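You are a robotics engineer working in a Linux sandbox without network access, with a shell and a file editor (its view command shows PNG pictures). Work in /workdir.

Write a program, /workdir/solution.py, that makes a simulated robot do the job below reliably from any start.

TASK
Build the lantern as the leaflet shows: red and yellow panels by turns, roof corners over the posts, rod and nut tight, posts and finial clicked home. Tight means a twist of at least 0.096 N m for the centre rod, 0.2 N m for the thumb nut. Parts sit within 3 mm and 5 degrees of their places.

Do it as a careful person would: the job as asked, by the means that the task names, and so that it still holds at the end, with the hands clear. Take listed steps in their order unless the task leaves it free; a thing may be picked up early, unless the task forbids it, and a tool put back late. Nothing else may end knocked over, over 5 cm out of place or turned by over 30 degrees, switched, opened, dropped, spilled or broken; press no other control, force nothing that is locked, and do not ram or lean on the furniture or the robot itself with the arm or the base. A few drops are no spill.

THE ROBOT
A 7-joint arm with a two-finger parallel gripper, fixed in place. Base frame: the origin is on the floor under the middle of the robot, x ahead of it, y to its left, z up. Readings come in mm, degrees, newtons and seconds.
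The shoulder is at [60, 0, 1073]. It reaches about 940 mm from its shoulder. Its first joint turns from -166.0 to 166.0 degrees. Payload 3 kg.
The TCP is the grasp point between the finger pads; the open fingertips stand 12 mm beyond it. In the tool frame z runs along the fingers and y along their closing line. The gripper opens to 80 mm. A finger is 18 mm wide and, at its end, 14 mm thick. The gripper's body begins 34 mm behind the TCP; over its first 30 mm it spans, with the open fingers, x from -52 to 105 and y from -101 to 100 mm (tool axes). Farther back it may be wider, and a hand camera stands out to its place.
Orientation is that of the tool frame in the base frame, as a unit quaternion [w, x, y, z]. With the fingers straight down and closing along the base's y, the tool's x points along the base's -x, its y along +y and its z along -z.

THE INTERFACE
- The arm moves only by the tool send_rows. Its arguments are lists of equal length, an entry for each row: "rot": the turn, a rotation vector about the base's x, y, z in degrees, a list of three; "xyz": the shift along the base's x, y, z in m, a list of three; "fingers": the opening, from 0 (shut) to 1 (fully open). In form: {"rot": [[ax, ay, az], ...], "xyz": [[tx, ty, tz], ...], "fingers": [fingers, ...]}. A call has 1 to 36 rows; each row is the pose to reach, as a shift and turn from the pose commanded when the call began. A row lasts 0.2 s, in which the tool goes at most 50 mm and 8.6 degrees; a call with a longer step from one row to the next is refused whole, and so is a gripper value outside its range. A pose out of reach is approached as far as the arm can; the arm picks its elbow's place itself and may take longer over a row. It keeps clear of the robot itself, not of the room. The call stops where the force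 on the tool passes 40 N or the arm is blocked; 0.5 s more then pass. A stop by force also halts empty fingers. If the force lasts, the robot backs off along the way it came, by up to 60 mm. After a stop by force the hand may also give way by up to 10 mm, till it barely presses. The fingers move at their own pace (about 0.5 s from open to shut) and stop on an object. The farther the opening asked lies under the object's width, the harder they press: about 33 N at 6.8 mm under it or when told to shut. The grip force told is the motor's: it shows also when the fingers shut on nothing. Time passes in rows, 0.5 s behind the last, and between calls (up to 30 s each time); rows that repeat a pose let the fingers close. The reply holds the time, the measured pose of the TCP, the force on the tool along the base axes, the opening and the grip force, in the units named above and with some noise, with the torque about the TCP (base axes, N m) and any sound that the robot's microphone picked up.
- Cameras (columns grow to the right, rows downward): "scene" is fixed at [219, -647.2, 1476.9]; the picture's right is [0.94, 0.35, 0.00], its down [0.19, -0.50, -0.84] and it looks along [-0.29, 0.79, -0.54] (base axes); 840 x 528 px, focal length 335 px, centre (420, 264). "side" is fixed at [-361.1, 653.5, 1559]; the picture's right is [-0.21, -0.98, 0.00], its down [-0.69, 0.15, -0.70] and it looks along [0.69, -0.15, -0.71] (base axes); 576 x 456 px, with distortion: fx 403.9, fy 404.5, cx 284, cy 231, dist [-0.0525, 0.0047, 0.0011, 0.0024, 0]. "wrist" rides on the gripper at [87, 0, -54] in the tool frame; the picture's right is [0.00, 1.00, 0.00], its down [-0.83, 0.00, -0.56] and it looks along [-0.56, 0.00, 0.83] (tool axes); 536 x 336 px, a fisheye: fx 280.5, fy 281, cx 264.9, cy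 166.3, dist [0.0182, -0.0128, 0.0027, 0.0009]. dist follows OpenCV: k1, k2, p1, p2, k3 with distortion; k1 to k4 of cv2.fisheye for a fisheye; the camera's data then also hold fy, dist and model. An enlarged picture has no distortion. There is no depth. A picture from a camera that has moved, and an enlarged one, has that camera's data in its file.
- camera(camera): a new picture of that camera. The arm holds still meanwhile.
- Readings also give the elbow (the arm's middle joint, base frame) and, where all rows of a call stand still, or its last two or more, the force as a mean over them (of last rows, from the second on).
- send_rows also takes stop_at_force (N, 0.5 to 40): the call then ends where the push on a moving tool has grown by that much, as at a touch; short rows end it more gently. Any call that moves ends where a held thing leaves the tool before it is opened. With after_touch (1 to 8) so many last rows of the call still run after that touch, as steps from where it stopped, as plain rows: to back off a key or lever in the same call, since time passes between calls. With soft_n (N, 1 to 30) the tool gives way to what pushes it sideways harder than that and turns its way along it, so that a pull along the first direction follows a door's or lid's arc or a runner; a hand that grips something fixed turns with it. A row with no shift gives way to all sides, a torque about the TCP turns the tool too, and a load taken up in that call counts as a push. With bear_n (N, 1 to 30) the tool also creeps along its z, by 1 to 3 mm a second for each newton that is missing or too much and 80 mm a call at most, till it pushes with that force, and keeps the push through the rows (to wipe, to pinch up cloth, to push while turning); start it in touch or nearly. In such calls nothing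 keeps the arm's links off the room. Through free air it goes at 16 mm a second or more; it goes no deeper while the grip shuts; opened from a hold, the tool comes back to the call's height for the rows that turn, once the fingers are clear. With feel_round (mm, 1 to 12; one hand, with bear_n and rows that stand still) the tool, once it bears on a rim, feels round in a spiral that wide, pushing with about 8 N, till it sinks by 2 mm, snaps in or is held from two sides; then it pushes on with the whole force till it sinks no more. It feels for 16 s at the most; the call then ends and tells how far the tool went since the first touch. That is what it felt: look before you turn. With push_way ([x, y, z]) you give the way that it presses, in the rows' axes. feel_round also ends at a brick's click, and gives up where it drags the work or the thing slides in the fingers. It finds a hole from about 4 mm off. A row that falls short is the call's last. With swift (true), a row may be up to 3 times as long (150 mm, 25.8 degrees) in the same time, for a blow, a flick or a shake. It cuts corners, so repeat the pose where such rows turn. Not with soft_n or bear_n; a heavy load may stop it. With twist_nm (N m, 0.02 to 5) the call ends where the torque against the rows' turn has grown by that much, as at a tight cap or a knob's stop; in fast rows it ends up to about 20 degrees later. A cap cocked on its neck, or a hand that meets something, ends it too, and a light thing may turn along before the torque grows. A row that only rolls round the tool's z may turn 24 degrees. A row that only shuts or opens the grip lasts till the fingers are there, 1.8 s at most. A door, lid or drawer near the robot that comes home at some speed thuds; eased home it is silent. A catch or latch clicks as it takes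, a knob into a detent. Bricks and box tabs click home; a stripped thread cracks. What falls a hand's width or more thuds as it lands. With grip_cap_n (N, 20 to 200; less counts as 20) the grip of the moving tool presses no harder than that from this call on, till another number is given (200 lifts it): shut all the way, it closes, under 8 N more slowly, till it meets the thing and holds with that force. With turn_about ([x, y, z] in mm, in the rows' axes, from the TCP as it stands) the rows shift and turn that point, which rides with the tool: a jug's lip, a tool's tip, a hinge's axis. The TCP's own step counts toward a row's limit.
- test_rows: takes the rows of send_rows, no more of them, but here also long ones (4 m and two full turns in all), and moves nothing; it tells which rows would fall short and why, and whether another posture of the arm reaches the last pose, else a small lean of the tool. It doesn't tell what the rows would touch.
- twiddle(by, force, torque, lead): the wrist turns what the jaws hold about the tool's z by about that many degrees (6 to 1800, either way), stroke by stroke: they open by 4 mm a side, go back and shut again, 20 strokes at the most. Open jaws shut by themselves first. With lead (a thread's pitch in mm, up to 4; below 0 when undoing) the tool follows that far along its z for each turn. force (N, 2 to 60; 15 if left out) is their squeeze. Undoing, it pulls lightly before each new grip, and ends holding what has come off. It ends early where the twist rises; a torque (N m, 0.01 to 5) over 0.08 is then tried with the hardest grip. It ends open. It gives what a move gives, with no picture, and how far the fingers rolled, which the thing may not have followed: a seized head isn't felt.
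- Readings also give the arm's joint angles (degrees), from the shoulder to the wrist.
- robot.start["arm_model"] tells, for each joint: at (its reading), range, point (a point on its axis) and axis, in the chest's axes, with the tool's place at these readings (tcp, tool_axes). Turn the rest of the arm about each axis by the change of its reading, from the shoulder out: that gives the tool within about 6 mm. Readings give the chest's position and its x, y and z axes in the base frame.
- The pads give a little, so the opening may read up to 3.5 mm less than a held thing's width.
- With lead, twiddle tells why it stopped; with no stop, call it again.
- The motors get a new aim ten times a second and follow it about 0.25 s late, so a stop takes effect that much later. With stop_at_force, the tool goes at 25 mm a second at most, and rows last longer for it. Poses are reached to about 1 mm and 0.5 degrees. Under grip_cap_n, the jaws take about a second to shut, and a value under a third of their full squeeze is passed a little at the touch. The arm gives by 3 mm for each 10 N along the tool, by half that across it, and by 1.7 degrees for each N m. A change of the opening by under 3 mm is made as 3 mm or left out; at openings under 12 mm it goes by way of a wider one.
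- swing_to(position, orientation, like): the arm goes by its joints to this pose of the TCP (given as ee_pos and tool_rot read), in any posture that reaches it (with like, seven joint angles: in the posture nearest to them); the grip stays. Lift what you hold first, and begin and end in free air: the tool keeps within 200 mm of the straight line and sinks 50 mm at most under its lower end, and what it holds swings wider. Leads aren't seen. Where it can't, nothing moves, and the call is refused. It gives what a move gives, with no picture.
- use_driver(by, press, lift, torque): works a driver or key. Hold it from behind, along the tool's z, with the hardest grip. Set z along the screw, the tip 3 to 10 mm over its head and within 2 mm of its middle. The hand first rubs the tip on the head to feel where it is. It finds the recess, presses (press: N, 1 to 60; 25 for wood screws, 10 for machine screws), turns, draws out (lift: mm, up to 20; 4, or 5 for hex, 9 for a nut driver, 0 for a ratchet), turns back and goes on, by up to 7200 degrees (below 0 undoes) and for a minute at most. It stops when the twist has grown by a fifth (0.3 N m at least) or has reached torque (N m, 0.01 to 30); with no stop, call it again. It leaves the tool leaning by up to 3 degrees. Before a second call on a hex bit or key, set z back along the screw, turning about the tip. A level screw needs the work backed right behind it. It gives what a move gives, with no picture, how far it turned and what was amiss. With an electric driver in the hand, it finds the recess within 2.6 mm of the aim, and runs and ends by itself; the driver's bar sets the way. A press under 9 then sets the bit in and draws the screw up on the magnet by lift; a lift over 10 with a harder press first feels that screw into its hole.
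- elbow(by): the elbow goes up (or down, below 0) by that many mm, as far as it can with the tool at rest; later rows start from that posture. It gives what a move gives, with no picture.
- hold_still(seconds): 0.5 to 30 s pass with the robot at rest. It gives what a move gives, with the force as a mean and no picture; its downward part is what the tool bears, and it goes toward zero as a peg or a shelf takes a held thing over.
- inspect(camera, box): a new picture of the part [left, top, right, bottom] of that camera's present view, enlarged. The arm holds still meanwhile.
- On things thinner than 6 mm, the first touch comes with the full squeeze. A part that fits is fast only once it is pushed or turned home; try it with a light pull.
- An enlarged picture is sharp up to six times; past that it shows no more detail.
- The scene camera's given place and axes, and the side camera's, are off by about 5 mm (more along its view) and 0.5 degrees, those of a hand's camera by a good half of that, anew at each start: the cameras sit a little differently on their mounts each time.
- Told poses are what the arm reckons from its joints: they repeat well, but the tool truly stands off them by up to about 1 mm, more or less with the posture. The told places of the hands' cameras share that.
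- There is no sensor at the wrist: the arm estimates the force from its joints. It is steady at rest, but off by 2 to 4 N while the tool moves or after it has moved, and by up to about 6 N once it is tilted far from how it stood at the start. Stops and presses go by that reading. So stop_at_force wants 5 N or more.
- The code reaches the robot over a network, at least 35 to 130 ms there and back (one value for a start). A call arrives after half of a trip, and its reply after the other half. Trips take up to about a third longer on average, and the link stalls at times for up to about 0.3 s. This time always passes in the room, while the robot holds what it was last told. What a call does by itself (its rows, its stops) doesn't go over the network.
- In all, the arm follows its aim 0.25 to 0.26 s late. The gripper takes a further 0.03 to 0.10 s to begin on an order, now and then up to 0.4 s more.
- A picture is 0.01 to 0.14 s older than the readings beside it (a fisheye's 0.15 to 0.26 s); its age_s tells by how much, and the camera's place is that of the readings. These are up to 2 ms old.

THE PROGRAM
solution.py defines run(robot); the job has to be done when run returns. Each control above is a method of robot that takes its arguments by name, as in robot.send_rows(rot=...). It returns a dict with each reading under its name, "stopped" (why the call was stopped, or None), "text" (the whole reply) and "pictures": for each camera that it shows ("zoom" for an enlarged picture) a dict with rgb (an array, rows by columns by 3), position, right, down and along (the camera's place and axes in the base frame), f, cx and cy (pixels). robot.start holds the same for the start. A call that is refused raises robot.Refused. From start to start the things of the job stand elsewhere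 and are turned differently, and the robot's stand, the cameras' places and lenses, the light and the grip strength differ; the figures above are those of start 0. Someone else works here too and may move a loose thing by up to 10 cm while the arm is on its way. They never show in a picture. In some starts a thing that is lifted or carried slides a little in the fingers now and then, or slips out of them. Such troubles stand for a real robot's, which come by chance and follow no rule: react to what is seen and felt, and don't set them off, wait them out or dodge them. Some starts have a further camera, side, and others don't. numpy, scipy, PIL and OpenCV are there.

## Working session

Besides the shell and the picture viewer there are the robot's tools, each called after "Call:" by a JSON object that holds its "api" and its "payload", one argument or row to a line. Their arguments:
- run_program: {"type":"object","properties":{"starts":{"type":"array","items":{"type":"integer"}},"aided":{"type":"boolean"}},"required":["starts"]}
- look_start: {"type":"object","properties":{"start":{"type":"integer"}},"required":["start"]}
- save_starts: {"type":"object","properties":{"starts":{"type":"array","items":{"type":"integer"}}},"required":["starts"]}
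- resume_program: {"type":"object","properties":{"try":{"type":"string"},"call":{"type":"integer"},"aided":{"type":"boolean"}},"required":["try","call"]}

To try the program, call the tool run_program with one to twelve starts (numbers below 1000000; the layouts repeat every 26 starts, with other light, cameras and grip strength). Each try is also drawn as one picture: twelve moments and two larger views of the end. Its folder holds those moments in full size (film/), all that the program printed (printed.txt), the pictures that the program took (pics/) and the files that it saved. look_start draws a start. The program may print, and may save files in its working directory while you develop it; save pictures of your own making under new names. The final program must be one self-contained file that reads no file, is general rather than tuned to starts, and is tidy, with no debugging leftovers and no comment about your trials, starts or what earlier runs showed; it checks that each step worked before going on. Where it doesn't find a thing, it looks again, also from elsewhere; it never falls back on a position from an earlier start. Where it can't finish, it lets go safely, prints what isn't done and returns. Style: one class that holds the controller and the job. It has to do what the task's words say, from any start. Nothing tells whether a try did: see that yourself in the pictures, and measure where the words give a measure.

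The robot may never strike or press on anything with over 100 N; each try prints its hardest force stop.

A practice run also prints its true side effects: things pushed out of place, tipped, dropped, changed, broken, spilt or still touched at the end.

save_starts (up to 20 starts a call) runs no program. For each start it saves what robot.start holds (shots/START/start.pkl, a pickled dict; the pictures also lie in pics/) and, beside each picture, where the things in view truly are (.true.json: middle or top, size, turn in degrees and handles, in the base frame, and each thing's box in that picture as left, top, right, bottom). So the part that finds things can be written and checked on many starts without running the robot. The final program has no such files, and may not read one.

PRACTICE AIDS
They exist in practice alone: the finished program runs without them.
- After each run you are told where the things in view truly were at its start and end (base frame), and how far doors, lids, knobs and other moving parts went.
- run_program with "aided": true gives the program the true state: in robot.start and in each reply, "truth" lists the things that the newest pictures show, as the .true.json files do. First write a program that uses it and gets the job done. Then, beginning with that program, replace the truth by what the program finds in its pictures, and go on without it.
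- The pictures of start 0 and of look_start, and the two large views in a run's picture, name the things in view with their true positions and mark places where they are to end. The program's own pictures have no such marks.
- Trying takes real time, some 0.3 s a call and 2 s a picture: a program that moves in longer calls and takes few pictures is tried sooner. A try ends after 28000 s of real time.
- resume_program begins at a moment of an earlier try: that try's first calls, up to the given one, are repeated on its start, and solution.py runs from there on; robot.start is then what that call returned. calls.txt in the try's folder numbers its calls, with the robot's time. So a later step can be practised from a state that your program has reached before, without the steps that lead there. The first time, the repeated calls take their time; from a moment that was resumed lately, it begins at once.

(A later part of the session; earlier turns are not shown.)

Call:
{"api": "run_program", "payload": {
  "starts": [53,54,55,56,57,58,59,60,61,62,63,64]
}}

```text
start 53: the program ran to its end; ended at 1135 s after 437 calls; force stops 0; side effects: none; picture: runs/042_start53/film.png
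truly, at the start (base frame, mm): lantern base middle [573.0, 429.0, 763.0], turned 6.0 degrees; red panel middle [711.0, 322.0, 814.0], turned -135.0 degrees; yellow panel middle [817.0, 216.0, 814.0], turned -135.0 degrees; red panel middle [746.0, 286.0, 814.0], turned -135.0 degrees; yellow panel middle [852.0, 180.0, 814.0], turned -135.0 degrees; red panel middle [781.0, 251.0, 814.0], turned -135.0 degrees; yellow panel middle [887.0, 145.0, 814.0], turned -135.0 degrees; tube lamp middle [776.0, 115.0, 785.0], turned 148.0 degrees; spoked top frame middle [651.0, 170.0, 760.0], turned -45.0 degrees; lantern roof middle [304.0, 530.0, 772.0], turned -45.0 degrees; centre rod middle [240.0, 686.0, 848.0], turned 45.0 degrees; thumb nut middle [725.0, 18.0, 754.0], turned 45.0 degrees; roof finial middle [167.0, 581.0, 759.0], turned -122.0 degrees; corner post middle [293.0, 753.0, 820.0], turned 45.0 degrees; corner post middle [329.0, 718.0, 820.0], turned 45.0 degrees; corner post middle [364.0, 682.0, 820.0], turned 45.0 degrees
truly, at the end (base frame, mm): lantern base middle [572.0, 430.0, 763.0], turned 6.0 degrees; red panel middle [626.0, 470.0, 822.0], turned -54.0 degrees; yellow panel middle [817.0, 216.0, 814.0], turned -135.0 degrees; red panel middle [510.0, 456.0, 822.0], turned -114.0 degrees; yellow panel middle [852.0, 180.0, 814.0], turned -135.0 degrees; red panel middle [839.0, 309.0, 785.0], turned 45.0 degrees; yellow panel middle [887.0, 145.0, 814.0], turned -135.0 degrees; tube lamp middle [571.0, 429.0, 811.0], turned -177.0 degrees; spoked top frame middle [651.0, 170.0, 760.0], turned -45.0 degrees; lantern roof middle [304.0, 530.0, 772.0], turned -45.0 degrees; centre rod middle [572.0, 430.0, 874.0], turned 133.0 degrees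; thumb nut middle [725.0, 18.0, 754.0], turned 45.0 degrees; roof finial middle [163.0, 583.0, 759.0], turned 172.0 degrees; corner post middle [541.0, 358.0, 828.0], turned 7.0 degrees; corner post middle [495.0, 421.0, 828.0], turned 21.0 degrees; corner post middle [618.0, 367.0, 828.0], turned 36.0 degrees
Trying again, as the rod slipped out of the fingers.
Trying again, as the red panel slipped out of the fingers.
Trying again, as the arm finds no way to take the red panel.
Trying again, as the arm finds no way to take the red panel.
Trying again, as the arm finds no way to take the red panel.
Trying again, as the arm finds no way to take the red panel.
Trying again, as the arm finds no way to take the red panel.
 1571, in build
    self.fill(kind, seat)
    ~~~~~~~~~^^^^^^^^^^^^
  File "solution.py", line 1714, in fill
    s.save('step%02d'%(s.step+1)); s.step+=1; log('--- step',s.step,kind,'at',p6(seat)); LanternBuilder.fill(s,kind,seat)
                                                                                         ~~~~~~~~~~~~~~~~~~~^^^^^^^^^^^^^
  File "solution.py", line 1558, in fill
    raise RuntimeError(f"the {kind} could not be fitted")
RuntimeError: the red panel could not be fitted

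step 11 real 3879 s sim 1134.7

start 54: the program ran to its end; ended at 1539 s after 690 calls; force stops 0; side effects: none; picture: runs/042_start54/film.png
truly, at the start (base frame, mm): lantern base middle [408.0, 455.0, 763.0], turned -49.0 degrees; red panel middle [569.0, 392.0, 814.0], turned -135.0 degrees; yellow panel middle [675.0, 286.0, 814.0], turned -135.0 degrees; red panel middle [605.0, 357.0, 814.0], turned -135.0 degrees; yellow panel middle [711.0, 251.0, 814.0], turned -135.0 degrees; red panel middle [640.0, 322.0, 814.0], turned -135.0 degrees; yellow panel middle [746.0, 216.0, 814.0], turned -135.0 degrees; tube lamp middle [683.0, 177.0, 785.0], turned -90.0 degrees; spoked top frame middle [509.0, 240.0, 760.0], turned -45.0 degrees; lantern roof middle [189.0, 616.0, 772.0], turned -41.0 degrees; centre rod middle [114.0, 767.0, 848.0], turned 49.0 degrees; thumb nut middle [610.0, 155.0, 754.0], turned 115.0 degrees; roof finial middle [53.0, 668.0, 759.0], turned -149.0 degrees; corner post middle [162.0, 837.0, 820.0], turned 49.0 degrees; corner post middle [200.0, 805.0, 820.0], turned 49.0 degrees; corner post middle [238.0, 772.0, 820.0], turned 49.0 degrees
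truly, at the end (base frame, mm): lantern base middle [408.0, 456.0, 763.0], turned -49.0 degrees; red panel middle [459.0, 500.0, 822.0], turned -49.0 degrees; yellow panel middle [396.0, 522.0, 822.0], turned -170.0 degrees; red panel middle [344.0, 479.0, 822.0], turned -110.0 degrees; yellow panel middle [472.0, 433.0, 822.0], turned -110.0 degrees; red panel middle [420.0, 390.0, 822.0], turned -169.0 degrees; yellow panel middle [357.0, 412.0, 822.0], turned -49.0 degrees; tube lamp middle [408.0, 457.0, 811.0], turned -69.0 degrees; spoked top frame middle [408.0, 456.0, 896.0], turned -49.0 degrees; lantern roof middle [407.0, 456.0, 925.0], turned -49.0 degrees; centre rod middle [408.0, 456.0, 875.0], turned 127.0 degrees; thumb nut middle [408.0, 456.0, 955.0], turned -140.0 degrees; roof finial middle [408.0, 456.0, 981.0], turned -87.0 degrees; corner post middle [382.0, 382.0, 828.0], turned 26.0 degrees; corner post middle [331.0, 441.0, 828.0], turned 25.0 degrees; corner post middle [459.0, 397.0, 828.0], turned 26.0 degrees
Trying again, as the lamp does not come to rest on its seat.
DONE
step 18 real 5337 s sim 1538.6

start 55: the program ran to its end; ended at 1766 s after 760 calls; force stops 0; side effects: none; picture: runs/042_start55/film.png
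truly, at the start (base frame, mm): lantern base middle [401.0, 460.0, 763.0], turned -156.0 degrees; red panel middle [534.0, 357.0, 814.0], turned -135.0 degrees; yellow panel middle [640.0, 251.0, 814.0], turned -135.0 degrees; red panel middle [569.0, 322.0, 814.0], turned -135.0 degrees; yellow panel middle [675.0, 216.0, 814.0], turned -135.0 degrees; red panel middle [605.0, 286.0, 814.0], turned -135.0 degrees; yellow panel middle [711.0, 180.0, 814.0], turned -135.0 degrees; tube lamp middle [599.0, 81.0, 785.0], turned 66.0 degrees; spoked top frame middle [474.0, 205.0, 760.0], turned -45.0 degrees; lantern roof middle [109.0, 567.0, 772.0], turned -121.0 degrees; centre rod middle [64.0, 721.0, 848.0], turned 45.0 degrees; thumb nut middle [548.0, 53.0, 754.0], turned 45.0 degrees; roof finial middle [-10.0, 647.0, 764.0], turned 45.0 degrees; corner post middle [117.0, 788.0, 820.0], turned 45.0 degrees; corner post middle [152.0, 753.0, 820.0], turned 45.0 degrees; corner post middle [188.0, 718.0, 820.0], turned 45.0 degrees
truly, at the end (base frame, mm): lantern base middle [402.0, 459.0, 763.0], turned -156.0 degrees; red panel middle [442.0, 514.0, 822.0], turned -36.0 degrees; yellow panel middle [469.0, 452.0, 822.0], turned -96.0 degrees; red panel middle [429.0, 397.0, 822.0], turned -156.0 degrees; yellow panel middle [375.0, 521.0, 822.0], turned -156.0 degrees; red panel middle [335.0, 466.0, 822.0], turned -96.0 degrees; yellow panel middle [363.0, 404.0, 822.0], turned -36.0 degrees; tube lamp middle [403.0, 459.0, 811.0], turned 105.0 degrees; spoked top frame middle [402.0, 459.0, 896.0], turned -36.0 degrees; lantern roof middle [402.0, 459.0, 925.0], turned -154.0 degrees; centre rod middle [402.0, 459.0, 875.0], turned 119.0 degrees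; thumb nut middle [402.0, 459.0, 955.0], turned 165.0 degrees; roof finial middle [402.0, 459.0, 981.0], turned -4.0 degrees; corner post middle [331.0, 428.0, 828.0], turned 22.0 degrees; corner post middle [394.0, 382.0, 828.0], turned 7.0 degrees; corner post middle [339.0, 505.0, 828.0], turned 21.0 degrees
Trying again, as the nut does not go in.
DONE
step 18 real 5991 s sim 1765.8

start 56: the program ran to its end; ended at 1456 s after 685 calls; force stops 0; side effects: none; picture: runs/042_start56/film.png
truly, at the start (base frame, mm): lantern base middle [380.0, 477.0, 763.0], turned -52.0 degrees; red panel middle [569.0, 392.0, 814.0], turned -135.0 degrees; yellow panel middle [675.0, 286.0, 814.0], turned -135.0 degrees; red panel middle [605.0, 357.0, 814.0], turned -135.0 degrees; yellow panel middle [711.0, 251.0, 814.0], turned -135.0 degrees; red panel middle [640.0, 322.0, 814.0], turned -135.0 degrees; yellow panel middle [746.0, 216.0, 814.0], turned -135.0 degrees; tube lamp middle [680.0, 162.0, 785.0], turned 57.0 degrees; spoked top frame middle [509.0, 240.0, 760.0], turned -45.0 degrees; lantern roof middle [167.0, 611.0, 772.0], turned 128.0 degrees; centre rod middle [99.0, 757.0, 848.0], turned 45.0 degrees; thumb nut middle [577.0, 119.0, 754.0], turned 65.0 degrees; roof finial middle [25.0, 682.0, 764.0], turned 45.0 degrees; corner post middle [152.0, 824.0, 820.0], turned 45.0 degrees; corner post middle [188.0, 788.0, 820.0], turned 45.0 degrees; corner post middle [223.0, 753.0, 820.0], turned 45.0 degrees
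truly, at the end (base frame, mm): lantern base middle [380.0, 477.0, 763.0], turned -52.0 degrees; red panel middle [433.0, 518.0, 822.0], turned -52.0 degrees; yellow panel middle [370.0, 544.0, 822.0], turned -172.0 degrees; red panel middle [317.0, 502.0, 822.0], turned -112.0 degrees; yellow panel middle [442.0, 451.0, 822.0], turned -112.0 degrees; red panel middle [389.0, 410.0, 822.0], turned -172.0 degrees; yellow panel middle [327.0, 435.0, 822.0], turned -52.0 degrees; tube lamp middle [379.0, 476.0, 811.0], turned 81.0 degrees; spoked top frame middle [380.0, 478.0, 896.0], turned -52.0 degrees; lantern roof middle [380.0, 477.0, 925.0], turned 128.0 degrees; centre rod middle [380.0, 477.0, 875.0], turned 128.0 degrees; thumb nut middle [380.0, 477.0, 955.0], turned -166.0 degrees; roof finial middle [380.0, 477.0, 981.0], turned 8.0 degrees; corner post middle [350.0, 404.0, 828.0], turned 6.0 degrees; corner post middle [302.0, 466.0, 828.0], turned 6.0 degrees; corner post middle [428.0, 415.0, 828.0], turned 21.0 degrees
Trying again, as the nut does not get down to its thread.
DONE
step 18 real 5103 s sim 1456.4

start 57: the program ran to its end; ended at 1511 s after 680 calls; force stops 0; side effects: none; picture: runs/042_start57/film.png
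truly, at the start (base frame, mm): lantern base middle [509.0, 417.0, 763.0], turned -44.0 degrees; red panel middle [668.0, 347.0, 814.0], turned -135.0 degrees; yellow panel middle [775.0, 241.0, 814.0], turned -135.0 degrees; red panel middle [704.0, 311.0, 814.0], turned -135.0 degrees; yellow panel middle [811.0, 206.0, 814.0], turned -135.0 degrees; red panel middle [739.0, 276.0, 814.0], turned -135.0 degrees; yellow panel middle [846.0, 171.0, 814.0], turned -135.0 degrees; tube lamp middle [734.0, 83.0, 785.0], turned 115.0 degrees; spoked top frame middle [609.0, 194.0, 760.0], turned -45.0 degrees; lantern roof middle [246.0, 588.0, 772.0], turned 46.0 degrees; centre rod middle [205.0, 721.0, 848.0], turned 45.0 degrees; thumb nut middle [662.0, 65.0, 754.0], turned 22.0 degrees; roof finial middle [131.0, 647.0, 764.0], turned 45.0 degrees; corner post middle [258.0, 788.0, 820.0], turned 45.0 degrees; corner post middle [294.0, 753.0, 820.0], turned 45.0 degrees; corner post middle [329.0, 718.0, 820.0], turned 45.0 degrees
truly, at the end (base frame, mm): lantern base middle [509.0, 417.0, 763.0], turned -44.0 degrees; red panel middle [557.0, 465.0, 822.0], turned -44.0 degrees; yellow panel middle [575.0, 400.0, 822.0], turned -104.0 degrees; red panel middle [528.0, 352.0, 822.0], turned -164.0 degrees; yellow panel middle [491.0, 482.0, 822.0], turned -164.0 degrees; red panel middle [444.0, 433.0, 822.0], turned -104.0 degrees; yellow panel middle [463.0, 368.0, 822.0], turned -44.0 degrees; tube lamp middle [509.0, 416.0, 811.0], turned 143.0 degrees; spoked top frame middle [510.0, 417.0, 896.0], turned 15.0 degrees; lantern roof middle [510.0, 417.0, 925.0], turned 15.0 degrees; centre rod middle [509.0, 417.0, 875.0], turned 115.0 degrees; thumb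 nut middle [509.0, 417.0, 955.0], turned 84.0 degrees; roof finial middle [509.0, 417.0, 981.0], turned 0.0 degrees; corner post middle [434.0, 396.0, 828.0], turned 31.0 degrees; corner post middle [490.0, 341.0, 828.0], turned 16.0 degrees; corner post middle [454.0, 471.0, 828.0], turned 46.0 degrees
DONE
step 18 real 5227 s sim 1511.3

start 58: the program ran to its end; ended at 1459 s after 652 calls; force stops 0; side effects: none; picture: runs/042_start58/film.png
truly, at the start (base frame, mm): lantern base middle [496.0, 475.0, 763.0], turned 142.0 degrees; red panel middle [640.0, 394.0, 814.0], turned -126.0 degrees; yellow panel middle [761.0, 305.0, 814.0], turned -126.0 degrees; red panel middle [681.0, 364.0, 814.0], turned -126.0 degrees; yellow panel middle [802.0, 276.0, 814.0], turned -126.0 degrees; red panel middle [721.0, 335.0, 814.0], turned -126.0 degrees; yellow panel middle [842.0, 246.0, 814.0], turned -126.0 degrees; tube lamp middle [754.0, 201.0, 785.0], turned -161.0 degrees; spoked top frame middle [604.0, 235.0, 760.0], turned -36.0 degrees; lantern roof middle [253.0, 631.0, 772.0], turned -47.0 degrees; centre rod middle [196.0, 789.0, 848.0], turned 43.0 degrees; thumb nut middle [705.0, 126.0, 754.0], turned -4.0 degrees; roof finial middle [88.0, 667.0, 759.0], turned -88.0 degrees; corner post middle [251.0, 854.0, 820.0], turned 43.0 degrees; corner post middle [285.0, 817.0, 820.0], turned 43.0 degrees; corner post middle [319.0, 780.0, 820.0], turned 43.0 degrees
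truly, at the end (base frame, mm): lantern base middle [496.0, 475.0, 763.0], turned 142.0 degrees; red panel middle [537.0, 528.0, 822.0], turned -38.0 degrees; yellow panel middle [563.0, 466.0, 822.0], turned -97.0 degrees; red panel middle [521.0, 413.0, 822.0], turned -157.0 degrees; yellow panel middle [469.0, 537.0, 822.0], turned -158.0 degrees; red panel middle [429.0, 484.0, 822.0], turned -97.0 degrees; yellow panel middle [454.0, 422.0, 822.0], turned -37.0 degrees; tube lamp middle [496.0, 475.0, 811.0], turned -124.0 degrees; spoked top frame middle [495.0, 475.0, 896.0], turned 22.0 degrees; lantern roof middle [495.0, 476.0, 925.0], turned -99.0 degrees; centre rod middle [496.0, 475.0, 875.0], turned 127.0 degrees; thumb nut middle [496.0, 475.0, 955.0], turned 115.0 degrees; roof finial middle [496.0, 475.0, 981.0], turned -104.0 degrees; corner post middle [424.0, 446.0, 828.0], turned 8.0 degrees; corner post middle [485.0, 398.0, 828.0], turned 23.0 degrees; corner post middle [434.0, 523.0, 828.0], turned -22.0 degrees
DONE
step 18 real 5002 s sim 1459.0

start 59: the program ran to its end; ended at 1441 s after 642 calls; force stops 0; side effects: none; picture: runs/042_start59/film.png
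truly, at the start (base frame, mm): lantern base middle [509.0, 337.0, 763.0], turned 32.0 degrees; red panel middle [643.0, 250.0, 814.0], turned -136.0 degrees; yellow panel middle [747.0, 142.0, 814.0], turned -136.0 degrees; red panel middle [678.0, 214.0, 814.0], turned -136.0 degrees; yellow panel middle [782.0, 106.0, 814.0], turned -136.0 degrees; red panel middle [713.0, 178.0, 814.0], turned -136.0 degrees; yellow panel middle [816.0, 70.0, 814.0], turned -136.0 degrees; tube lamp middle [701.0, 34.0, 785.0], turned -46.0 degrees; spoked top frame middle [580.0, 99.0, 760.0], turned -46.0 degrees; lantern roof middle [260.0, 453.0, 772.0], turned -165.0 degrees; centre rod middle [186.0, 619.0, 848.0], turned 48.0 degrees; thumb nut middle [651.0, -54.0, 754.0], turned 44.0 degrees; roof finial middle [92.0, 522.0, 759.0], turned -143.0 degrees; corner post middle [236.0, 689.0, 820.0], turned 48.0 degrees; corner post middle [272.0, 655.0, 820.0], turned 48.0 degrees; corner post middle [309.0, 622.0, 820.0], turned 48.0 degrees
truly, at the end (base frame, mm): lantern base middle [509.0, 337.0, 763.0], turned 32.0 degrees; red panel middle [540.0, 397.0, 822.0], turned 152.0 degrees; yellow panel middle [576.0, 339.0, 822.0], turned -88.0 degrees; red panel middle [544.0, 280.0, 822.0], turned -148.0 degrees; yellow panel middle [473.0, 395.0, 822.0], turned -148.0 degrees; red panel middle [441.0, 335.0, 822.0], turned -88.0 degrees; yellow panel middle [476.0, 278.0, 822.0], turned 152.0 degrees; tube lamp middle [508.0, 337.0, 811.0], turned -13.0 degrees; spoked top frame middle [509.0, 338.0, 896.0], turned -28.0 degrees; lantern roof middle [509.0, 337.0, 925.0], turned 152.0 degrees; centre rod middle [509.0, 338.0, 875.0], turned 111.0 degrees; thumb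 nut middle [509.0, 338.0, 955.0], turned 145.0 degrees; roof finial middle [509.0, 338.0, 981.0], turned -143.0 degrees; corner post middle [443.0, 296.0, 828.0], turned 17.0 degrees; corner post middle [511.0, 260.0, 828.0], turned 2.0 degrees; corner post middle [440.0, 374.0, 828.0], turned -13.0 degrees
DONE
step 18 real 5019 s sim 1441.1

start 60: the program ran to its end; ended at 1514 s after 673 calls; force stops 0; side effects: none; picture: runs/042_start60/film.png
truly, at the start (base frame, mm): lantern base middle [493.0, 430.0, 763.0], turned -154.0 degrees; red panel middle [682.0, 366.0, 814.0], turned -137.0 degrees; yellow panel middle [783.0, 255.0, 814.0], turned -137.0 degrees; red panel middle [715.0, 329.0, 814.0], turned -137.0 degrees; yellow panel middle [817.0, 218.0, 814.0], turned -137.0 degrees; red panel middle [749.0, 292.0, 814.0], turned -137.0 degrees; yellow panel middle [851.0, 182.0, 814.0], turned -137.0 degrees; tube lamp middle [783.0, 148.0, 785.0], turned 109.0 degrees; spoked top frame middle [615.0, 217.0, 760.0], turned -47.0 degrees; lantern roof middle [271.0, 574.0, 772.0], turned -45.0 degrees; centre rod middle [207.0, 729.0, 848.0], turned 45.0 degrees; thumb nut middle [666.0, 26.0, 754.0], turned -153.0 degrees; roof finial middle [133.0, 655.0, 764.0], turned 45.0 degrees; corner post middle [260.0, 797.0, 820.0], turned 45.0 degrees; corner post middle [295.0, 762.0, 820.0], turned 45.0 degrees; corner post middle [331.0, 726.0, 820.0], turned 45.0 degrees
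truly, at the end (base frame, mm): lantern base middle [493.0, 430.0, 763.0], turned -154.0 degrees; red panel middle [532.0, 485.0, 822.0], turned -35.0 degrees; yellow panel middle [561.0, 425.0, 822.0], turned -94.0 degrees; red panel middle [523.0, 369.0, 822.0], turned -154.0 degrees; yellow panel middle [464.0, 490.0, 822.0], turned -154.0 degrees; red panel middle [426.0, 435.0, 822.0], turned -94.0 degrees; yellow panel middle [455.0, 374.0, 822.0], turned -35.0 degrees; tube lamp middle [494.0, 429.0, 811.0], turned 150.0 degrees; spoked top frame middle [493.0, 429.0, 896.0], turned 25.0 degrees; lantern roof middle [493.0, 429.0, 925.0], turned -96.0 degrees; centre rod middle [493.0, 430.0, 875.0], turned 120.0 degrees; thumb nut middle [493.0, 430.0, 955.0], turned -21.0 degrees; roof finial middle [493.0, 430.0, 981.0], turned 8.0 degrees; corner post middle [423.0, 396.0, 828.0], turned 10.0 degrees; corner post middle [488.0, 352.0, 828.0], turned 11.0 degrees; corner post middle [429.0, 474.0, 828.0], turned 55.0 degrees
DONE
step 18 real 5342 s sim 1513.6

start 61: the program ran to its end; ended at 3061 s after 869 calls; force stops 0; side effects: none; picture: runs/042_start61/film.png
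truly, at the start (base frame, mm): lantern base middle [567.0, 461.0, 763.0], turned -133.0 degrees; red panel middle [719.0, 325.0, 814.0], turned -132.0 degrees; yellow panel middle [831.0, 226.0, 814.0], turned -132.0 degrees; red panel middle [756.0, 292.0, 814.0], turned -132.0 degrees; yellow panel middle [868.0, 192.0, 814.0], turned -132.0 degrees; red panel middle [793.0, 259.0, 814.0], turned -132.0 degrees; yellow panel middle [905.0, 159.0, 814.0], turned -132.0 degrees; tube lamp middle [807.0, 118.0, 785.0], turned -124.0 degrees; spoked top frame middle [667.0, 170.0, 760.0], turned -42.0 degrees; lantern roof middle [304.0, 530.0, 772.0], turned -45.0 degrees; centre rod middle [240.0, 686.0, 848.0], turned 45.0 degrees; thumb nut middle [717.0, 28.0, 754.0], turned -177.0 degrees; roof finial middle [166.0, 612.0, 764.0], turned 45.0 degrees; corner post middle [293.0, 753.0, 820.0], turned 45.0 degrees; corner post middle [329.0, 718.0, 820.0], turned 45.0 degrees; corner post middle [364.0, 682.0, 820.0], turned 45.0 degrees
truly, at the end (base frame, mm): lantern base middle [567.0, 461.0, 763.0], turned -133.0 degrees; red panel middle [583.0, 527.0, 822.0], turned 167.0 degrees; yellow panel middle [632.0, 480.0, 822.0], turned -72.0 degrees; red panel middle [617.0, 415.0, 822.0], turned -133.0 degrees; yellow panel middle [517.0, 506.0, 822.0], turned -133.0 degrees; red panel middle [503.0, 441.0, 822.0], turned -72.0 degrees; yellow panel middle [552.0, 395.0, 822.0], turned 167.0 degrees; tube lamp middle [567.0, 460.0, 811.0], turned -137.0 degrees; spoked top frame middle [567.0, 461.0, 896.0], turned -13.0 degrees; lantern roof middle [567.0, 462.0, 925.0], turned -74.0 degrees; centre rod middle [567.0, 461.0, 874.0], turned -166.0 degrees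; thumb nut middle [568.0, 461.0, 955.0], turned -76.0 degrees; roof finial middle [166.0, 612.0, 764.0], turned 45.0 degrees; corner post middle [514.0, 404.0, 828.0], turned 18.0 degrees; corner post middle [491.0, 478.0, 828.0], turned -13.0 degrees; corner post middle [590.0, 386.0, 828.0], turned 17.0 degrees
Trying again, as the rod slipped out of the fingers.
Trying again, as the nut slipped out of the fingers.
Trying again, as the nut slipped out of the fingers.
Trying again, as the nut does not get tight.
Trying again, as the nut does not get tight.
Trying again, as the nut does not get tight.
Trying again, as the nut does not get tight.
, line 1571, in build
    self.fill(kind, seat)
    ~~~~~~~~~^^^^^^^^^^^^
  File "solution.py", line 1714, in fill
    s.save('step%02d'%(s.step+1)); s.step+=1; log('--- step',s.step,kind,'at',p6(seat)); LanternBuilder.fill(s,kind,seat)
                                                                                         ~~~~~~~~~~~~~~~~~~~^^^^^^^^^^^^^
  File "solution.py", line 1558, in fill
    raise RuntimeError(f"the {kind} could not be fitted")
RuntimeError: the nut could not be fitted

step 17 real 9766 s sim 3060.6

start 62: the program ran to its end; ended at 1732 s after 705 calls; force stops 0; side effects: none; picture: runs/042_start62/film.png
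truly, at the start (base frame, mm): lantern base middle [385.0, 477.0, 763.0], turned -117.0 degrees; red panel middle [533.0, 358.0, 814.0], turned -132.0 degrees; yellow panel middle [644.0, 256.0, 814.0], turned -132.0 degrees; red panel middle [570.0, 324.0, 814.0], turned -132.0 degrees; yellow panel middle [681.0, 223.0, 814.0], turned -132.0 degrees; red panel middle [607.0, 290.0, 814.0], turned -132.0 degrees; yellow panel middle [718.0, 189.0, 814.0], turned -132.0 degrees; tube lamp middle [595.0, 121.0, 785.0], turned 46.0 degrees; spoked top frame middle [480.0, 203.0, 760.0], turned -42.0 degrees; lantern roof middle [127.0, 546.0, 772.0], turned 134.0 degrees; centre rod middle [64.0, 721.0, 848.0], turned 45.0 degrees; thumb nut middle [512.0, 55.0, 754.0], turned -128.0 degrees; roof finial middle [-10.0, 647.0, 764.0], turned 45.0 degrees; corner post middle [117.0, 788.0, 820.0], turned 45.0 degrees; corner post middle [152.0, 753.0, 820.0], turned 45.0 degrees; corner post middle [188.0, 718.0, 820.0], turned 45.0 degrees
truly, at the end (base frame, mm): lantern base middle [388.0, 474.0, 763.0], turned -120.0 degrees; red panel middle [446.0, 508.0, 822.0], turned -60.0 degrees; yellow panel middle [388.0, 542.0, 822.0], turned -180.0 degrees; red panel middle [330.0, 507.0, 822.0], turned -120.0 degrees; yellow panel middle [446.0, 440.0, 822.0], turned -120.0 degrees; red panel middle [388.0, 405.0, 822.0], turned -180.0 degrees; yellow panel middle [330.0, 440.0, 822.0], turned -60.0 degrees; tube lamp middle [389.0, 473.0, 811.0], turned 47.0 degrees; spoked top frame middle [389.0, 474.0, 896.0], turned 0.0 degrees; lantern roof middle [388.0, 474.0, 925.0], turned 120.0 degrees; centre rod middle [388.0, 474.0, 875.0], turned 130.0 degrees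; thumb nut middle [388.0, 474.0, 955.0], turned -4.0 degrees; roof finial middle [388.0, 474.0, 981.0], turned -1.0 degrees; corner post middle [349.0, 407.0, 828.0], turned 13.0 degrees; corner post middle [310.0, 474.0, 828.0], turned -17.0 degrees; corner post middle [427.0, 407.0, 828.0], turned 13.0 degrees
Trying again, as the yellow panel slipped out of the fingers.
Trying again, as the roof is not where it was.
DONE
step 18 real 5555 s sim 1731.6

start 63: the program ran to its end; ended at 1517 s after 633 calls; force stops 0; side effects: none; picture: runs/042_start63/film.png
truly, at the start (base frame, mm): lantern base middle [549.0, 421.0, 763.0], turned 148.0 degrees; red panel middle [707.0, 313.0, 814.0], turned -133.0 degrees; yellow panel middle [817.0, 212.0, 814.0], turned -133.0 degrees; red panel middle [744.0, 279.0, 814.0], turned -133.0 degrees; yellow panel middle [854.0, 178.0, 814.0], turned -133.0 degrees; red panel middle [781.0, 245.0, 814.0], turned -133.0 degrees; yellow panel middle [891.0, 144.0, 814.0], turned -133.0 degrees; tube lamp middle [795.0, 76.0, 785.0], turned -43.0 degrees; spoked top frame middle [653.0, 158.0, 760.0], turned -43.0 degrees; lantern roof middle [300.0, 532.0, 772.0], turned -45.0 degrees; centre rod middle [236.0, 687.0, 848.0], turned 45.0 degrees; thumb nut middle [759.0, 43.0, 754.0], turned 136.0 degrees; roof finial middle [119.0, 554.0, 756.0], turned -146.0 degrees; corner post middle [289.0, 755.0, 820.0], turned 45.0 degrees; corner post middle [324.0, 720.0, 820.0], turned 45.0 degrees; corner post middle [360.0, 685.0, 820.0], turned 45.0 degrees
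truly, at the end (base frame, mm): lantern base middle [549.0, 421.0, 763.0], turned 148.0 degrees; red panel middle [584.0, 479.0, 822.0], turned -32.0 degrees; yellow panel middle [616.0, 418.0, 822.0], turned -91.0 degrees; red panel middle [581.0, 362.0, 822.0], turned -152.0 degrees; yellow panel middle [517.0, 481.0, 822.0], turned -152.0 degrees; red panel middle [481.0, 424.0, 822.0], turned -91.0 degrees; yellow panel middle [513.0, 364.0, 822.0], turned -32.0 degrees; tube lamp middle [548.0, 422.0, 811.0], turned -13.0 degrees; spoked top frame middle [548.0, 421.0, 896.0], turned 28.0 degrees; lantern roof middle [548.0, 422.0, 925.0], turned -92.0 degrees; centre rod middle [549.0, 421.0, 875.0], turned 121.0 degrees; thumb nut middle [549.0, 421.0, 955.0], turned -116.0 degrees; roof finial middle [549.0, 421.0, 981.0], turned -122.0 degrees; corner post middle [480.0, 384.0, 828.0], turned 13.0 degrees; corner post middle [546.0, 343.0, 828.0], turned 13.0 degrees; corner post middle [482.0, 462.0, 828.0], turned 43.0 degrees
DONE
step 18 real 5222 s sim 1516.8

start 64: the program ran to its end; ended at 1572 s after 664 calls; force stops 0; side effects: none; picture: runs/042_start64/film.png
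truly, at the start (base frame, mm): lantern base middle [453.0, 454.0, 763.0], turned 47.0 degrees; red panel middle [640.0, 392.0, 814.0], turned -135.0 degrees; yellow panel middle [746.0, 286.0, 814.0], turned -135.0 degrees; red panel middle [675.0, 357.0, 814.0], turned -135.0 degrees; yellow panel middle [781.0, 251.0, 814.0], turned -135.0 degrees; red panel middle [711.0, 322.0, 814.0], turned -135.0 degrees; yellow panel middle [817.0, 216.0, 814.0], turned -135.0 degrees; tube lamp middle [747.0, 177.0, 785.0], turned -5.0 degrees; spoked top frame middle [580.0, 240.0, 760.0], turned -45.0 degrees; lantern roof middle [242.0, 598.0, 772.0], turned -116.0 degrees; centre rod middle [185.0, 778.0, 848.0], turned 45.0 degrees; thumb nut middle [677.0, 153.0, 754.0], turned 57.0 degrees; roof finial middle [111.0, 704.0, 764.0], turned 45.0 degrees; corner post middle [238.0, 846.0, 820.0], turned 45.0 degrees; corner post middle [274.0, 811.0, 820.0], turned 45.0 degrees; corner post middle [309.0, 775.0, 820.0], turned 45.0 degrees
truly, at the end (base frame, mm): lantern base middle [453.0, 454.0, 763.0], turned 47.0 degrees; red panel middle [518.0, 473.0, 822.0], turned -73.0 degrees; yellow panel middle [469.0, 519.0, 822.0], turned 167.0 degrees; red panel middle [404.0, 500.0, 822.0], turned -133.0 degrees; yellow panel middle [502.0, 407.0, 822.0], turned -133.0 degrees; red panel middle [437.0, 388.0, 822.0], turned 167.0 degrees; yellow panel middle [388.0, 435.0, 822.0], turned -73.0 degrees; tube lamp middle [452.0, 453.0, 811.0], turned 27.0 degrees; spoked top frame middle [453.0, 454.0, 896.0], turned -73.0 degrees; lantern roof middle [453.0, 454.0, 925.0], turned -134.0 degrees; centre rod middle [453.0, 454.0, 875.0], turned 107.0 degrees;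 thumb nut middle [453.0, 454.0, 955.0], turned 168.0 degrees; roof finial middle [453.0, 454.0, 981.0], turned 16.0 degrees; corner post middle [400.0, 397.0, 828.0], turned 34.0 degrees; corner post middle [475.0, 379.0, 828.0], turned 17.0 degrees; corner post middle [377.0, 472.0, 828.0], turned 2.0 degrees
Trying again, as the roof is not where it was.
DONE
step 18 real 5316 s sim 1572.3
```

```bash
cd /workdir; ./sm 042; grep -h "ROOF TURN" runs/042*/log.txt | awk '{printf "%s ", $3}'
```

```text
042_start53 |1ro SLIP#30 <rod slipped out of the fingers.>|2la|3po|4po|5po|6po|7po|8po|9re|10re|11re SLIP#383 <red panel slipped out of the fingers.> <arm finds no way to take the red panel.> <arm finds no way to take the red panel.> <arm finds no way to take the red panel.> <arm finds no way to take the red panel.> <arm finds no way to take the red panel.> < 1571, in build> call 437 real 3879 s sim 1134.7
042_start54 |1ro|2la <lamp does not come to rest on its seat.>|3po|4po|5po|6po|7po|8po|9re|10re t3|11re|12ye t3|13ye|14ye|15fr|16ro|17nu|18fi <DONE> call 690 real 5337 s sim 1538.6
042_start55 |1ro|2la|3po|4po|5po|6po|7po|8po|9re|10re|11re|12ye|13ye|14ye|15fr|16ro|17nu NOENTRY <nut does not go in.> t9|18fi <DONE> call 760 real 5991 s sim 1765.8
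042_start56 |1ro|2la|3po|4po|5po|6po|7po|8po|9re|10re|11re|12ye t5|13ye|14ye|15fr|16ro|17nu t3 <nut does not get down to its thread.> t3|18fi <DONE> call 685 real 5103 s sim 1456.4
042_start57 |1ro t3|2la|3po|4po|5po|6po|7po|8po|9re|10re|11re|12ye t3|13ye t3|14ye|15fr|16ro|17nu|18fi <DONE> call 680 real 5227 s sim 1511.3
042_start58 |1ro|2la|3po|4po|5po|6po|7po|8po|9re|10re|11re|12ye|13ye t3|14ye|15fr|16ro|17nu t3|18fi <DONE> call 652 real 5002 s sim 1459.0
042_start59 |1ro|2la|3po|4po|5po|6po|7po|8po|9re|10re|11re|12ye|13ye|14ye|15fr|16ro|17nu t3|18fi <DONE> call 642 real 5019 s sim 1441.1
042_start60 |1ro|2la|3po|4po|5po|6po|7po|8po|9re|10re|11re|12ye t3|13ye|14ye|15fr|16ro|17nu t6|18fi <DONE> call 673 real 5342 s sim 1513.6
042_start61 |1ro SLIP#38 <rod slipped out of the fingers.>|2la|3po|4po|5po|6po|7po|8po|9re|10re|11re t3|12ye|13ye|14ye|15fr|16ro|17nu SLIP#584 <nut slipped out of the fingers.> SLIP#612 <nut slipped out of the fingers.> t11 <nut does not get tight.> <nut does not get tight.> <nut does not get tight.> <nut does not get tight.> <, line 1571, in build> call 869 real 9766 s sim 3060.6
042_start62 |1ro|2la|3po|4po|5po|6po|7po|8po|9re|10re|11re|12ye|13ye|14ye SLIP#452 <yellow panel slipped out of the fingers.>|15fr|16ro <roof is not where it was.>|17nu t9|18fi <DONE> call 705 real 5555 s sim 1731.6
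042_start63 |1ro|2la|3po|4po|5po|6po|7po|8po|9re|10re|11re|12ye|13ye|14ye|15fr|16ro|17nu|18fi <DONE> call 633 real 5222 s sim 1516.8
042_start64 |1ro|2la|3po|4po|5po|6po|7po|8po|9re|10re|11re|12ye t3|13ye|14ye|15fr|16ro <roof is not where it was.>|17nu|18fi <DONE> call 664 real 5316 s sim 1572.3
0.3 -1.8 0.7 0.8 -0.1 -0.1 2.6 -0.5 -0.2 -0.4 0.7 0.7 -0.5 -6.9 0.3 0.2 -1.2 0.3 0.3 0.2 -0.3 -0.4 -2.1 0.1 0.1 0.0 0.8 0.7 -0.1 -0.1 -0.2 -0.3 -0.2 -0.4 -0.3 -0.3 -0.4 
```

```bash
cd /workdir && W=170 ./lg 042_start61 17 | head -90
```

```text
--- step 17 nut at [0 0 208.7 | 0 0 0]
 joints [42, -8, 7, 121, -5, 56, 29]
 search119 #576 nut 0.79 [717.1 28.0 748.0 | 0 0 0] 0.7s
 fit120 #576 nut q=0.80 seen 0.88 d [0 0 0 | -0.1 0 0] settle 0 of 0.80 0.79 
 plan nut pick [-0. 0. 13.] 579 tests 1 0.1s
 fit121 #579 nut q=0.59 seen 0.87 d [0.2 0.1 0 | 0 0 0] 
 picked #583 w 28.6 g 28
 #584 send_rows {}: heard: thud / stopped in row 12: the held thing left the tool; the commanded pose is now the measured one
!! Trying again, as the nut slipped out of the fingers.
 joints [30, 24, 2, 82, -1, 85, -3]
 search122 #590 nut 00 None 0s
 search123 #592 nut 0.15 [608.9 314.1 739.2 | 0.3 0 0] 0.8s
 search124 #592 nut 0.23 [611.0 308.0 732.0 | -3.1 5.6 51.4] 3.3s
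 search125 #598 nut 0.86 [605.2 304.4 739.4 | 0.2 0.1 0] 2.3s
 search126 #598 nut 0.53 [606.2 301.4 739.2 | -13.5 12.0 118.7] 5.5s
 search127 #602 nut 0.38 [605.1 304.2 748.0 | 0 0 0] 0.7s
 search128 #604 nut 0.66 [605.1 304.0 739.9 | -0.2 -0.6 0] 2.6s
 search129 #604 nut 0.44 [607.1 303.1 739.7 | -16.5 3.8 149.3] 5.2s
 fit130 #604 nut q=0.65 seen 0.88 d [0 0 0 | 0 -0.1 0] settle 0 of 0.65 0.67 0.66 0.67 0.68 0.69 0.46 0.55 0.63 0.70 0.21 0.40 0.36 0.45 0.71 0.32 0.64 0.59 0.71 0.66 0.6
 plan nut pick [ -0. -0. 106.] 547 tests 1 0.4s
 fit131 #608 nut q=0.75 seen 0.87 d [-0.4 0.2 0 | 0 0 0] 
 #612 send_rows {'stop_at_force': 20}: stopped in row 3: the held thing left the tool; the commanded pose is now the measured one
!! Trying again, as the nut slipped out of the fingers.
 joints [8, 34, 22, 110, -20, 39, -93]
 search132 #619 nut 0.39 [601.6 301.5 747.0 | 0 0 0] 0.7s
 search133 #621 nut 0.59 [604.0 302.3 740.0 | -0.7 -0.2 0] 2.4s
 search134 #621 nut 0.56 [603.3 302.2 740.6 | 0.2 1.8 -51.4] 5.0s
 fit135 #621 nut q=0.57 seen 0.88 d [-0.1 -0.2 0.1 | 0 0 0] settle 0 of 0.57 0.58 0.60 0.59 0.60 0.60 0.41 0.54 0.54 0.56 0.40 0.36 0.60 0.49 0.39 0.22 0.47 0.32 0.49 0.6
 plan nut pick [ -0. -0. 106.] 546 tests 1 0.4s
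 fit136 #625 nut q=0.78 seen 0.87 d [-0.4 0.3 0 | 0 0 0] 
 picked #629 w 29.2 g 28
 fit137 #632 lantern q=0.79 seen 0.60 d [0.5 -1.0 -0.3 | 0 0 0.2] 
 fit138 #633 nut held q=0.68 seen 0.87 d [-1.4 0.1 1.2 | 0 -0.5 0] foot [-1.5 0.1 1.2] first 0.62 
 fit139 #637 lantern q=0.82 seen 0.52 d [-0.5 0.5 0 | 0 0 0] 
 fit140 #638 nut held q=0.74 seen 0.87 d [0.1 0 0 | 0 -0.4 0] foot [-0.1 -0. 0. ] first 0.74 
 put [ -1. -1. 140.] 603
 entered #702 gate 22 at [-1.1 -0.5] calls 63 19.3>25.3 19.3>25.3 19.3>25.1 19.3>25.0 19.3>25.2 19.3>25.1 19.3>25.1 19.3>25.0 19.3>25.0 19.3>25.1 19.3>18.4
 fit141 #712 lantern q=0.84 seen 0.15 d [0.1 0.3 -0.1 | 0 0 -0.1] 
 fit142 #713 roof q=0.93 seen 0.79 d [0.4 -0.4 0.5 | 0 -0.2 0.1] 
 ROOF TURN 0.1 true None
 #716 twiddle {'by': 1800, 'force': 30, 'torque': 07, 'lead': 1.25}: fingers rolled: 1110.0 / strokes: 7
 #719 twiddle {'by': 1800, 'force': 30, 'torque': 07, 'lead': 1.25}: fingers rolled: 1100.0 / strokes: 7
 #722 twiddle {'by': 1800, 'force': 30, 'torque': 07, 'lead': 1.25}: fingers rolled: 1100.0 / strokes: 7
 #725 twiddle {'by': 1800, 'force': 30, 'torque': 07, 'lead': 1.25}: fingers rolled: 1100.0 / strokes: 7
 #728 twiddle {'by': 150, 'force': 30, 'torque': 0.30000000000000004, 'lead': 1.25}: fingers rolled: 150.0 / strokes: 2
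 #731 twiddle {'by': 150, 'force': 30, 'torque': 0.30000000000000004, 'lead': 1.25}: fingers rolled: 150.0 / strokes: 2
 #734 twiddle {'by': 150, 'force': 30, 'torque': 0.30000000000000004, 'lead': 1.25}: fingers rolled: 150.0 / strokes: 2
 #737 twiddle {'by': 150, 'force': 30, 'torque': 0.26, 'lead': 1.25}: fingers rolled: 150.0 / strokes: 2
 #740 twiddle {'by': 150, 'force': 30, 'torque': 0.26, 'lead': 1.25}: fingers rolled: 150.0 / strokes: 2
 #743 twiddle {'by': 150, 'force': 30, 'torque': 0.22999999999999998, 'lead': 1.25}: fingers rolled: 150.0 / strokes: 2
 #746 twiddle {'by': 150, 'force': 30, 'torque': 0.22999999999999998, 'lead': 1.25}: fingers rolled: 150.0 / strokes: 2
!! Trying again, as the nut does not get tight.
 fit143 #749 nut q=0.60 seen 0.79 d [-0.2 -0.1 -0.1 | 0 0 0] 
 joints [37, 27, 7, 90, -3, 63, 52]
 fit144 #752 lantern q=0.82 seen 0.15 d [0.3 0.2 0 | 0 0 -0.1] 
 fit145 #753 roof q=0.90 seen 0.79 d [0.7 0.1 0.5 | 0 -0.1 0] 
 ROOF TURN 0 true None
 #756 twiddle {'by': 1800, 'force': 30, 'torque': 07, 'lead': 1.25}: fingers rolled: 1110.0 / strokes: 7
 #759 twiddle {'by': 1800, 'force': 30, 'torque': 07, 'lead': 1.25}: fingers rolled: 1100.0 / strokes: 7
 #762 twiddle {'by': 1800, 'force': 30, 'torque': 07, 'lead': 1.25}: fingers rolled: 1100.0 / strokes: 7
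 #765 twiddle {'by': 1800, 'force': 30, 'torque': 07, 'lead': 1.25}: fingers rolled: 1100.0 / strokes: 7
 #768 twiddle {'by': 150, 'force': 30, 'torque': 0.30000000000000004, 'lead': 1.25}: fingers rolled: 150.0 / strokes: 2
 #771 twiddle {'by': 150, 'force': 30, 'torque': 0.30000000000000004, 'lead': 1.25}: fingers rolled: 150.0 / strokes: 2
 #774 twiddle {'by': 150, 'force': 30, 'torque': 0.30000000000000004, 'lead': 1.25}: fingers rolled: 150.0 / strokes: 2
 #777 twiddle {'by': 150, 'force': 30, 'torque': 0.26, 'lead': 1.25}: fingers rolled: 150.0 / strokes: 2
 #780 twiddle {'by': 150, 'force': 30, 'torque': 0.26, 'lead': 1.25}: fingers rolled: 150.0 / strokes: 2
 #783 twiddle {'by': 150, 'force': 30, 'torque': 0.22999999999999998, 'lead': 1.25}: fingers rolled: 150.0 / strokes: 2
 #786 twiddle {'by': 150, 'force': 30, 'torque': 0.22999999999999998, 'lead': 1.25}: fingers rolled: 150.0 / strokes: 2
!! Trying again, as the nut does not get tight.
 fit146 #789 nut q=0.68 seen 0.79 d [-0.2 -0.4 0.1 | 0 0 0] 
 joints [37, 27, 7, 89, -4, 64, 52]
 fit147 #792 lantern q=0.83 seen 0.15 d [-0.1 0 0 | 0 0 -0.1] 
 fit148 #793 roof q=0.94 seen 0.79 d [-0.7 0.6 0.2 | 0 -0.2 0.8] 
 ROOF TURN 0.8 true None
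 #796 twiddle {'by': 1800, 'force': 30, 'torque': 07, 'lead': 1.25}: fingers rolled: 1110.0 / strokes: 7
 #799 twiddle {'by': 1800, 'force': 30, 'torque': 07, 'lead': 1.25}: fingers rolled: 1100.0 / strokes: 7
 #802 twiddle {'by': 1800, 'force': 30, 'torque': 07, 'lead': 1.25}: fingers rolled: 1100.0 / strokes: 7
 #805 twiddle {'by': 1800, 'force': 30, 'torque': 07, 'lead': 1.25}: fingers rolled: 1100.0 / strokes: 7
 #808 twiddle {'by': 150, 'force': 30, 'torque': 0.30000000000000004, 'lead': 1.25}: fingers rolled: 150.0 / strokes: 2
 #811 twiddle {'by': 150, 'force': 30, 'torque': 0.30000000000000004, 'lead': 1.25}: fingers rolled: 150.0 / strokes: 2
 #814 twiddle {'by': 150, 'force': 30, 'torque': 0.30000000000000004, 'lead': 1.25}: fingers rolled: 150.0 / strokes: 2
 #817 twiddle {'by': 150, 'force': 30, 'torque': 0.26, 'lead': 1.25}: fingers rolled: 150.0 / strokes: 2
 #820 twiddle {'by': 150, 'force': 30, 'torque': 0.26, 'lead': 1.25}: fingers rolled: 150.0 / strokes: 2
 #823 twiddle {'by': 150, 'force': 30, 'torque': 0.22999999999999998, 'lead': 1.25}: fingers rolled: 150.0 / strokes: 2
 #826 twiddle {'by': 150, 'force': 30, 'torque': 0.22999999999999998, 'lead': 1.25}: fingers rolled: 150.0 / strokes: 2
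!! Trying again, as the nut does not get tight.
 fit149 #829 nut q=0.69 seen 0.78 d [-0.1 0.7 0 | -0.1 0 0] 
 joints [37, 27, 7, 89, -3, 64, 52]
 fit150 #832 lantern q=0.82 seen 0.15 d [0 0 0 | 0 0 -0.1] 
 fit151 #833 roof q=0.94 seen 0.79 d [-0.8 0.7 0.2 | 0 -0.2 -9.3] 
```

```bash
cd /workdir && ls runs/042_start61 | grep -v "^fit\|^step" ; awk '$1>=700 && $1<=720' runs/042_start61/trace.txt | cut -c1-150; grep -n "lows" runs/042_start61/log.txt | tail -2 | cut -c1-200; echo; grep -n "entered.*gate 22" -A8 runs/042_start60/log.txt | cut -c1-200; n=$(grep "entered.*gate 22" runs/042_start60/log.txt | sed 's/.*#\([0-9]*\).*/\1/'); awk -v n=$n '$1>=n-1 && $1<=n+7' runs/042_start60/trace.txt | cut -c1-150
```

```text
calls.txt
end.pkl
film
film.png
log.txt
pics
printed.txt
solution.py
trace.txt
700 send_rows t1419.0 [568.0, 461.1, 991.3] w29.4 g28 F[-0.2, 0.3, 0.0] J[6, 37, 46, 90, -29, 65, -123] 
701 send_rows t1420.0 [568.5, 460.2, 991.3] w29.4 g28 F[0.1, 0.6, 0.1] J[6, 37, 46, 90, -29, 65, -124] 
702 send_rows t1422.0 [567.4, 460.0, 981.2] w29.4 g28 F[-1.5, 1.3, -0.6] J[6, 37, 46, 91, -30, 64, -123] 
703 send_rows t1423.1 [567.5, 460.0, 972.2] w29.4 g29 F[-2.2, 3.0, -0.7] J[6, 38, 46, 92, -30, 63, -123] {'stop_at_force': 12}
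704 send_rows t1424.7 [567.5, 460.2, 965.9] w29.4 g28 F[-1.5, 1.2, -0.8] J[6, 38, 45, 92, -30, 62, -123] 
705 send_rows t1429.5 [566.7, 459.9, 965.6] w29.4 g28 F[1.3, 3.9, -0.4] J[27, 31, 18, 92, -10, 59, 34] 
706 send_rows t1432.0 [566.1, 461.0, 965.2] w29.4 g28 F[-0.4, 0.1, -0.1] J[36, 30, 7, 93, -3, 57, 102] 
707 send_rows t1432.9 [566.4, 460.7, 963.9] w29.4 g28 F[-0.1, 0.4, 0.0] J[36, 30, 7, 93, -3, 57, 101] 
708 send_rows t1434.5 [566.4, 460.7, 963.9] w39.4 g0 F[-0.4, 0.4, 0.6] J[36, 30, 7, 93, -3, 57, 101] 
709 send_rows t1436.1 [565.9, 460.8, 1014.2] w39.4 g0 F[-0.6, 0.8, -0.7] J[36, 27, 7, 90, -2, 63, 101] 
710 send_rows t1439.5 [433.4, 404.9, 1081.5] w39.4 g0 F[0.4, 1.3, 1.1] J[33, -5, 15, 126, -6, 48, 30] 
711 send_rows t1440.5 [432.1, 404.6, 1083.5] w39.4 g0 F[-0.2, 1.1, 0.6] J[34, -6, 15, 126, -5, 48, 29] 
714 send_rows t1446.9 [567.4, 459.5, 1013.6] w39.4 g0 F[-0.8, 0.4, -0.5] J[25, 28, 21, 89, -11, 65, -94] 
715 send_rows t1448.7 [567.7, 459.4, 969.1] w39.4 g0 F[0.3, 1.5, 0.2] J[25, 31, 20, 92, -12, 59, -93] 
716 twiddle t1516.7 [566.8, 460.3, 968.7] w42.0 g0 F[-1.1, -0.2, -0.2] J[46, 29, -4, 92, 2, 58, 109] {'by': 1800, 'force': 30, 'torque': 0.07, 'lead':
717 send_rows t1521.4 [568.0, 459.6, 966.5] w39.2 g0 F[-0.3, 0.5, 0.4] J[27, 31, 19, 92, -11, 59, -26] 
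718 send_rows t1524.2 [568.1, 459.4, 965.5] w39.2 g0 F[-0.7, 0.5, 0.1] J[18, 33, 30, 92, -19, 60, -89] 
719 twiddle t1592.7 [567.1, 460.0, 964.7] w44.8 g0 F[-0.7, 1.0, -0.4] J[43, 30, -1, 93, 1, 57, 100] {'by': 1800, 'force': 30, 'torque': 0.07, 'lead': 
720 send_rows t1597.4 [567.6, 460.0, 962.6] w38.8 g0 F[-0.3, 0.2, 0.4] J[24, 32, 22, 92, -13, 59, -37] 
247: lows 4.0>3.3 -4.5>0.0 0.0>0.0
266: lows 4.0>3.8 -4.5>-0.3 -0.3>-0.3

270: entered #615 gate 22 at [-0.3  0.5] calls 36 19.3>24.4 19.3>24.3 19.3>24.4 19.3>24.4 19.3>24.1 19.3>18.9
271- fit119 #624 lantern q=0.89 seen 0.13 d [-0.3 -0.9 -0.0 | 0.0 0.0 0.4]  
272- fit120 #625 roof q=0.94 seen 0.79 d [-0.0 0.9 0.2 | 0.0 -0.1 4.6]  
273- ROOF TURN -0.4 true None
274-   #629 twiddle {'by': 1800, 'force': 30, 'torque': 0.07, 'lead': 1.25}: fingers rolled: 950.0 / strokes: 6
275-   #632 twiddle {'by': 1800, 'force': 30, 'torque': 0.07, 'lead': 1.25}: fingers rolled: 651.0 / strokes: 8
276-   #635 twiddle {'by': 1800, 'force': 30, 'torque': 0.07, 'lead': 1.25}: fingers rolled: 260.0 / strokes: 6 / stopped: the twist at the wrist rose to the torque asked for
277-   #637 twiddle {'by': 150, 'force': 30, 'torque': 0.30000000000000004, 'lead': 1.25}: fingers rolled: 63.0 / strokes: 3 / stopped: the twist at the wrist rose to the torque asked for
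278-   #639 twiddle {'by': 150, 'force': 30, 'torque': 0.30000000000000004, 'lead': 1.25}: fingers rolled: 1.0 / strokes: 2 / stopped: the twist at the wrist rose to the torque asked for
614 send_rows t1210.0 [494.3, 430.8, 992.5] w27.4 g42 F[-1.8, -0.6, 1.4] J[42, 15, 3, 111, -2, 53, -144] 
615 send_rows t1211.8 [493.8, 430.5, 982.4] w27.4 g42 F[-3.0, -0.3, 1.9] J[42, 16, 3, 112, -2, 51, -144] 
616 send_rows t1213.0 [493.4, 429.8, 973.6] w27.4 g43 F[-4.5, -0.8, 2.9] J[42, 16, 3, 113, -3, 50, -143] {'stop_at_force': 12}
617 send_rows t1214.6 [493.3, 430.1, 969.6] w27.1 g42 F[-8.5, -4.0, 6.9] J[42, 16, 3, 113, -3, 50, -143] 
618 send_rows t1219.4 [493.3, 429.8, 969.1] w27.1 g42 F[-2.5, 1.1, 7.4] J[61, 18, -18, 110, 8, 54, 15] 
619 send_rows t1222.0 [493.4, 429.9, 968.8] w27.1 g42 F[-1.4, -0.6, 3.8] J[71, 19, -28, 112, 14, 52, 91] 
620 send_rows t1223.0 [493.2, 430.0, 968.8] w27.1 g42 F[0.3, -1.1, 0.4] J[71, 19, -28, 112, 13, 52, 91] 
621 send_rows t1224.7 [492.6, 430.3, 969.0] w39.1 g0 F[-1.4, -0.3, 0.5] J[71, 19, -28, 112, 13, 52, 91] 
622 send_rows t1226.3 [492.5, 430.6, 1018.9] w39.1 g0 F[-2.2, -1.4, 0.1] J[72, 15, -29, 109, 10, 58, 93] 
```

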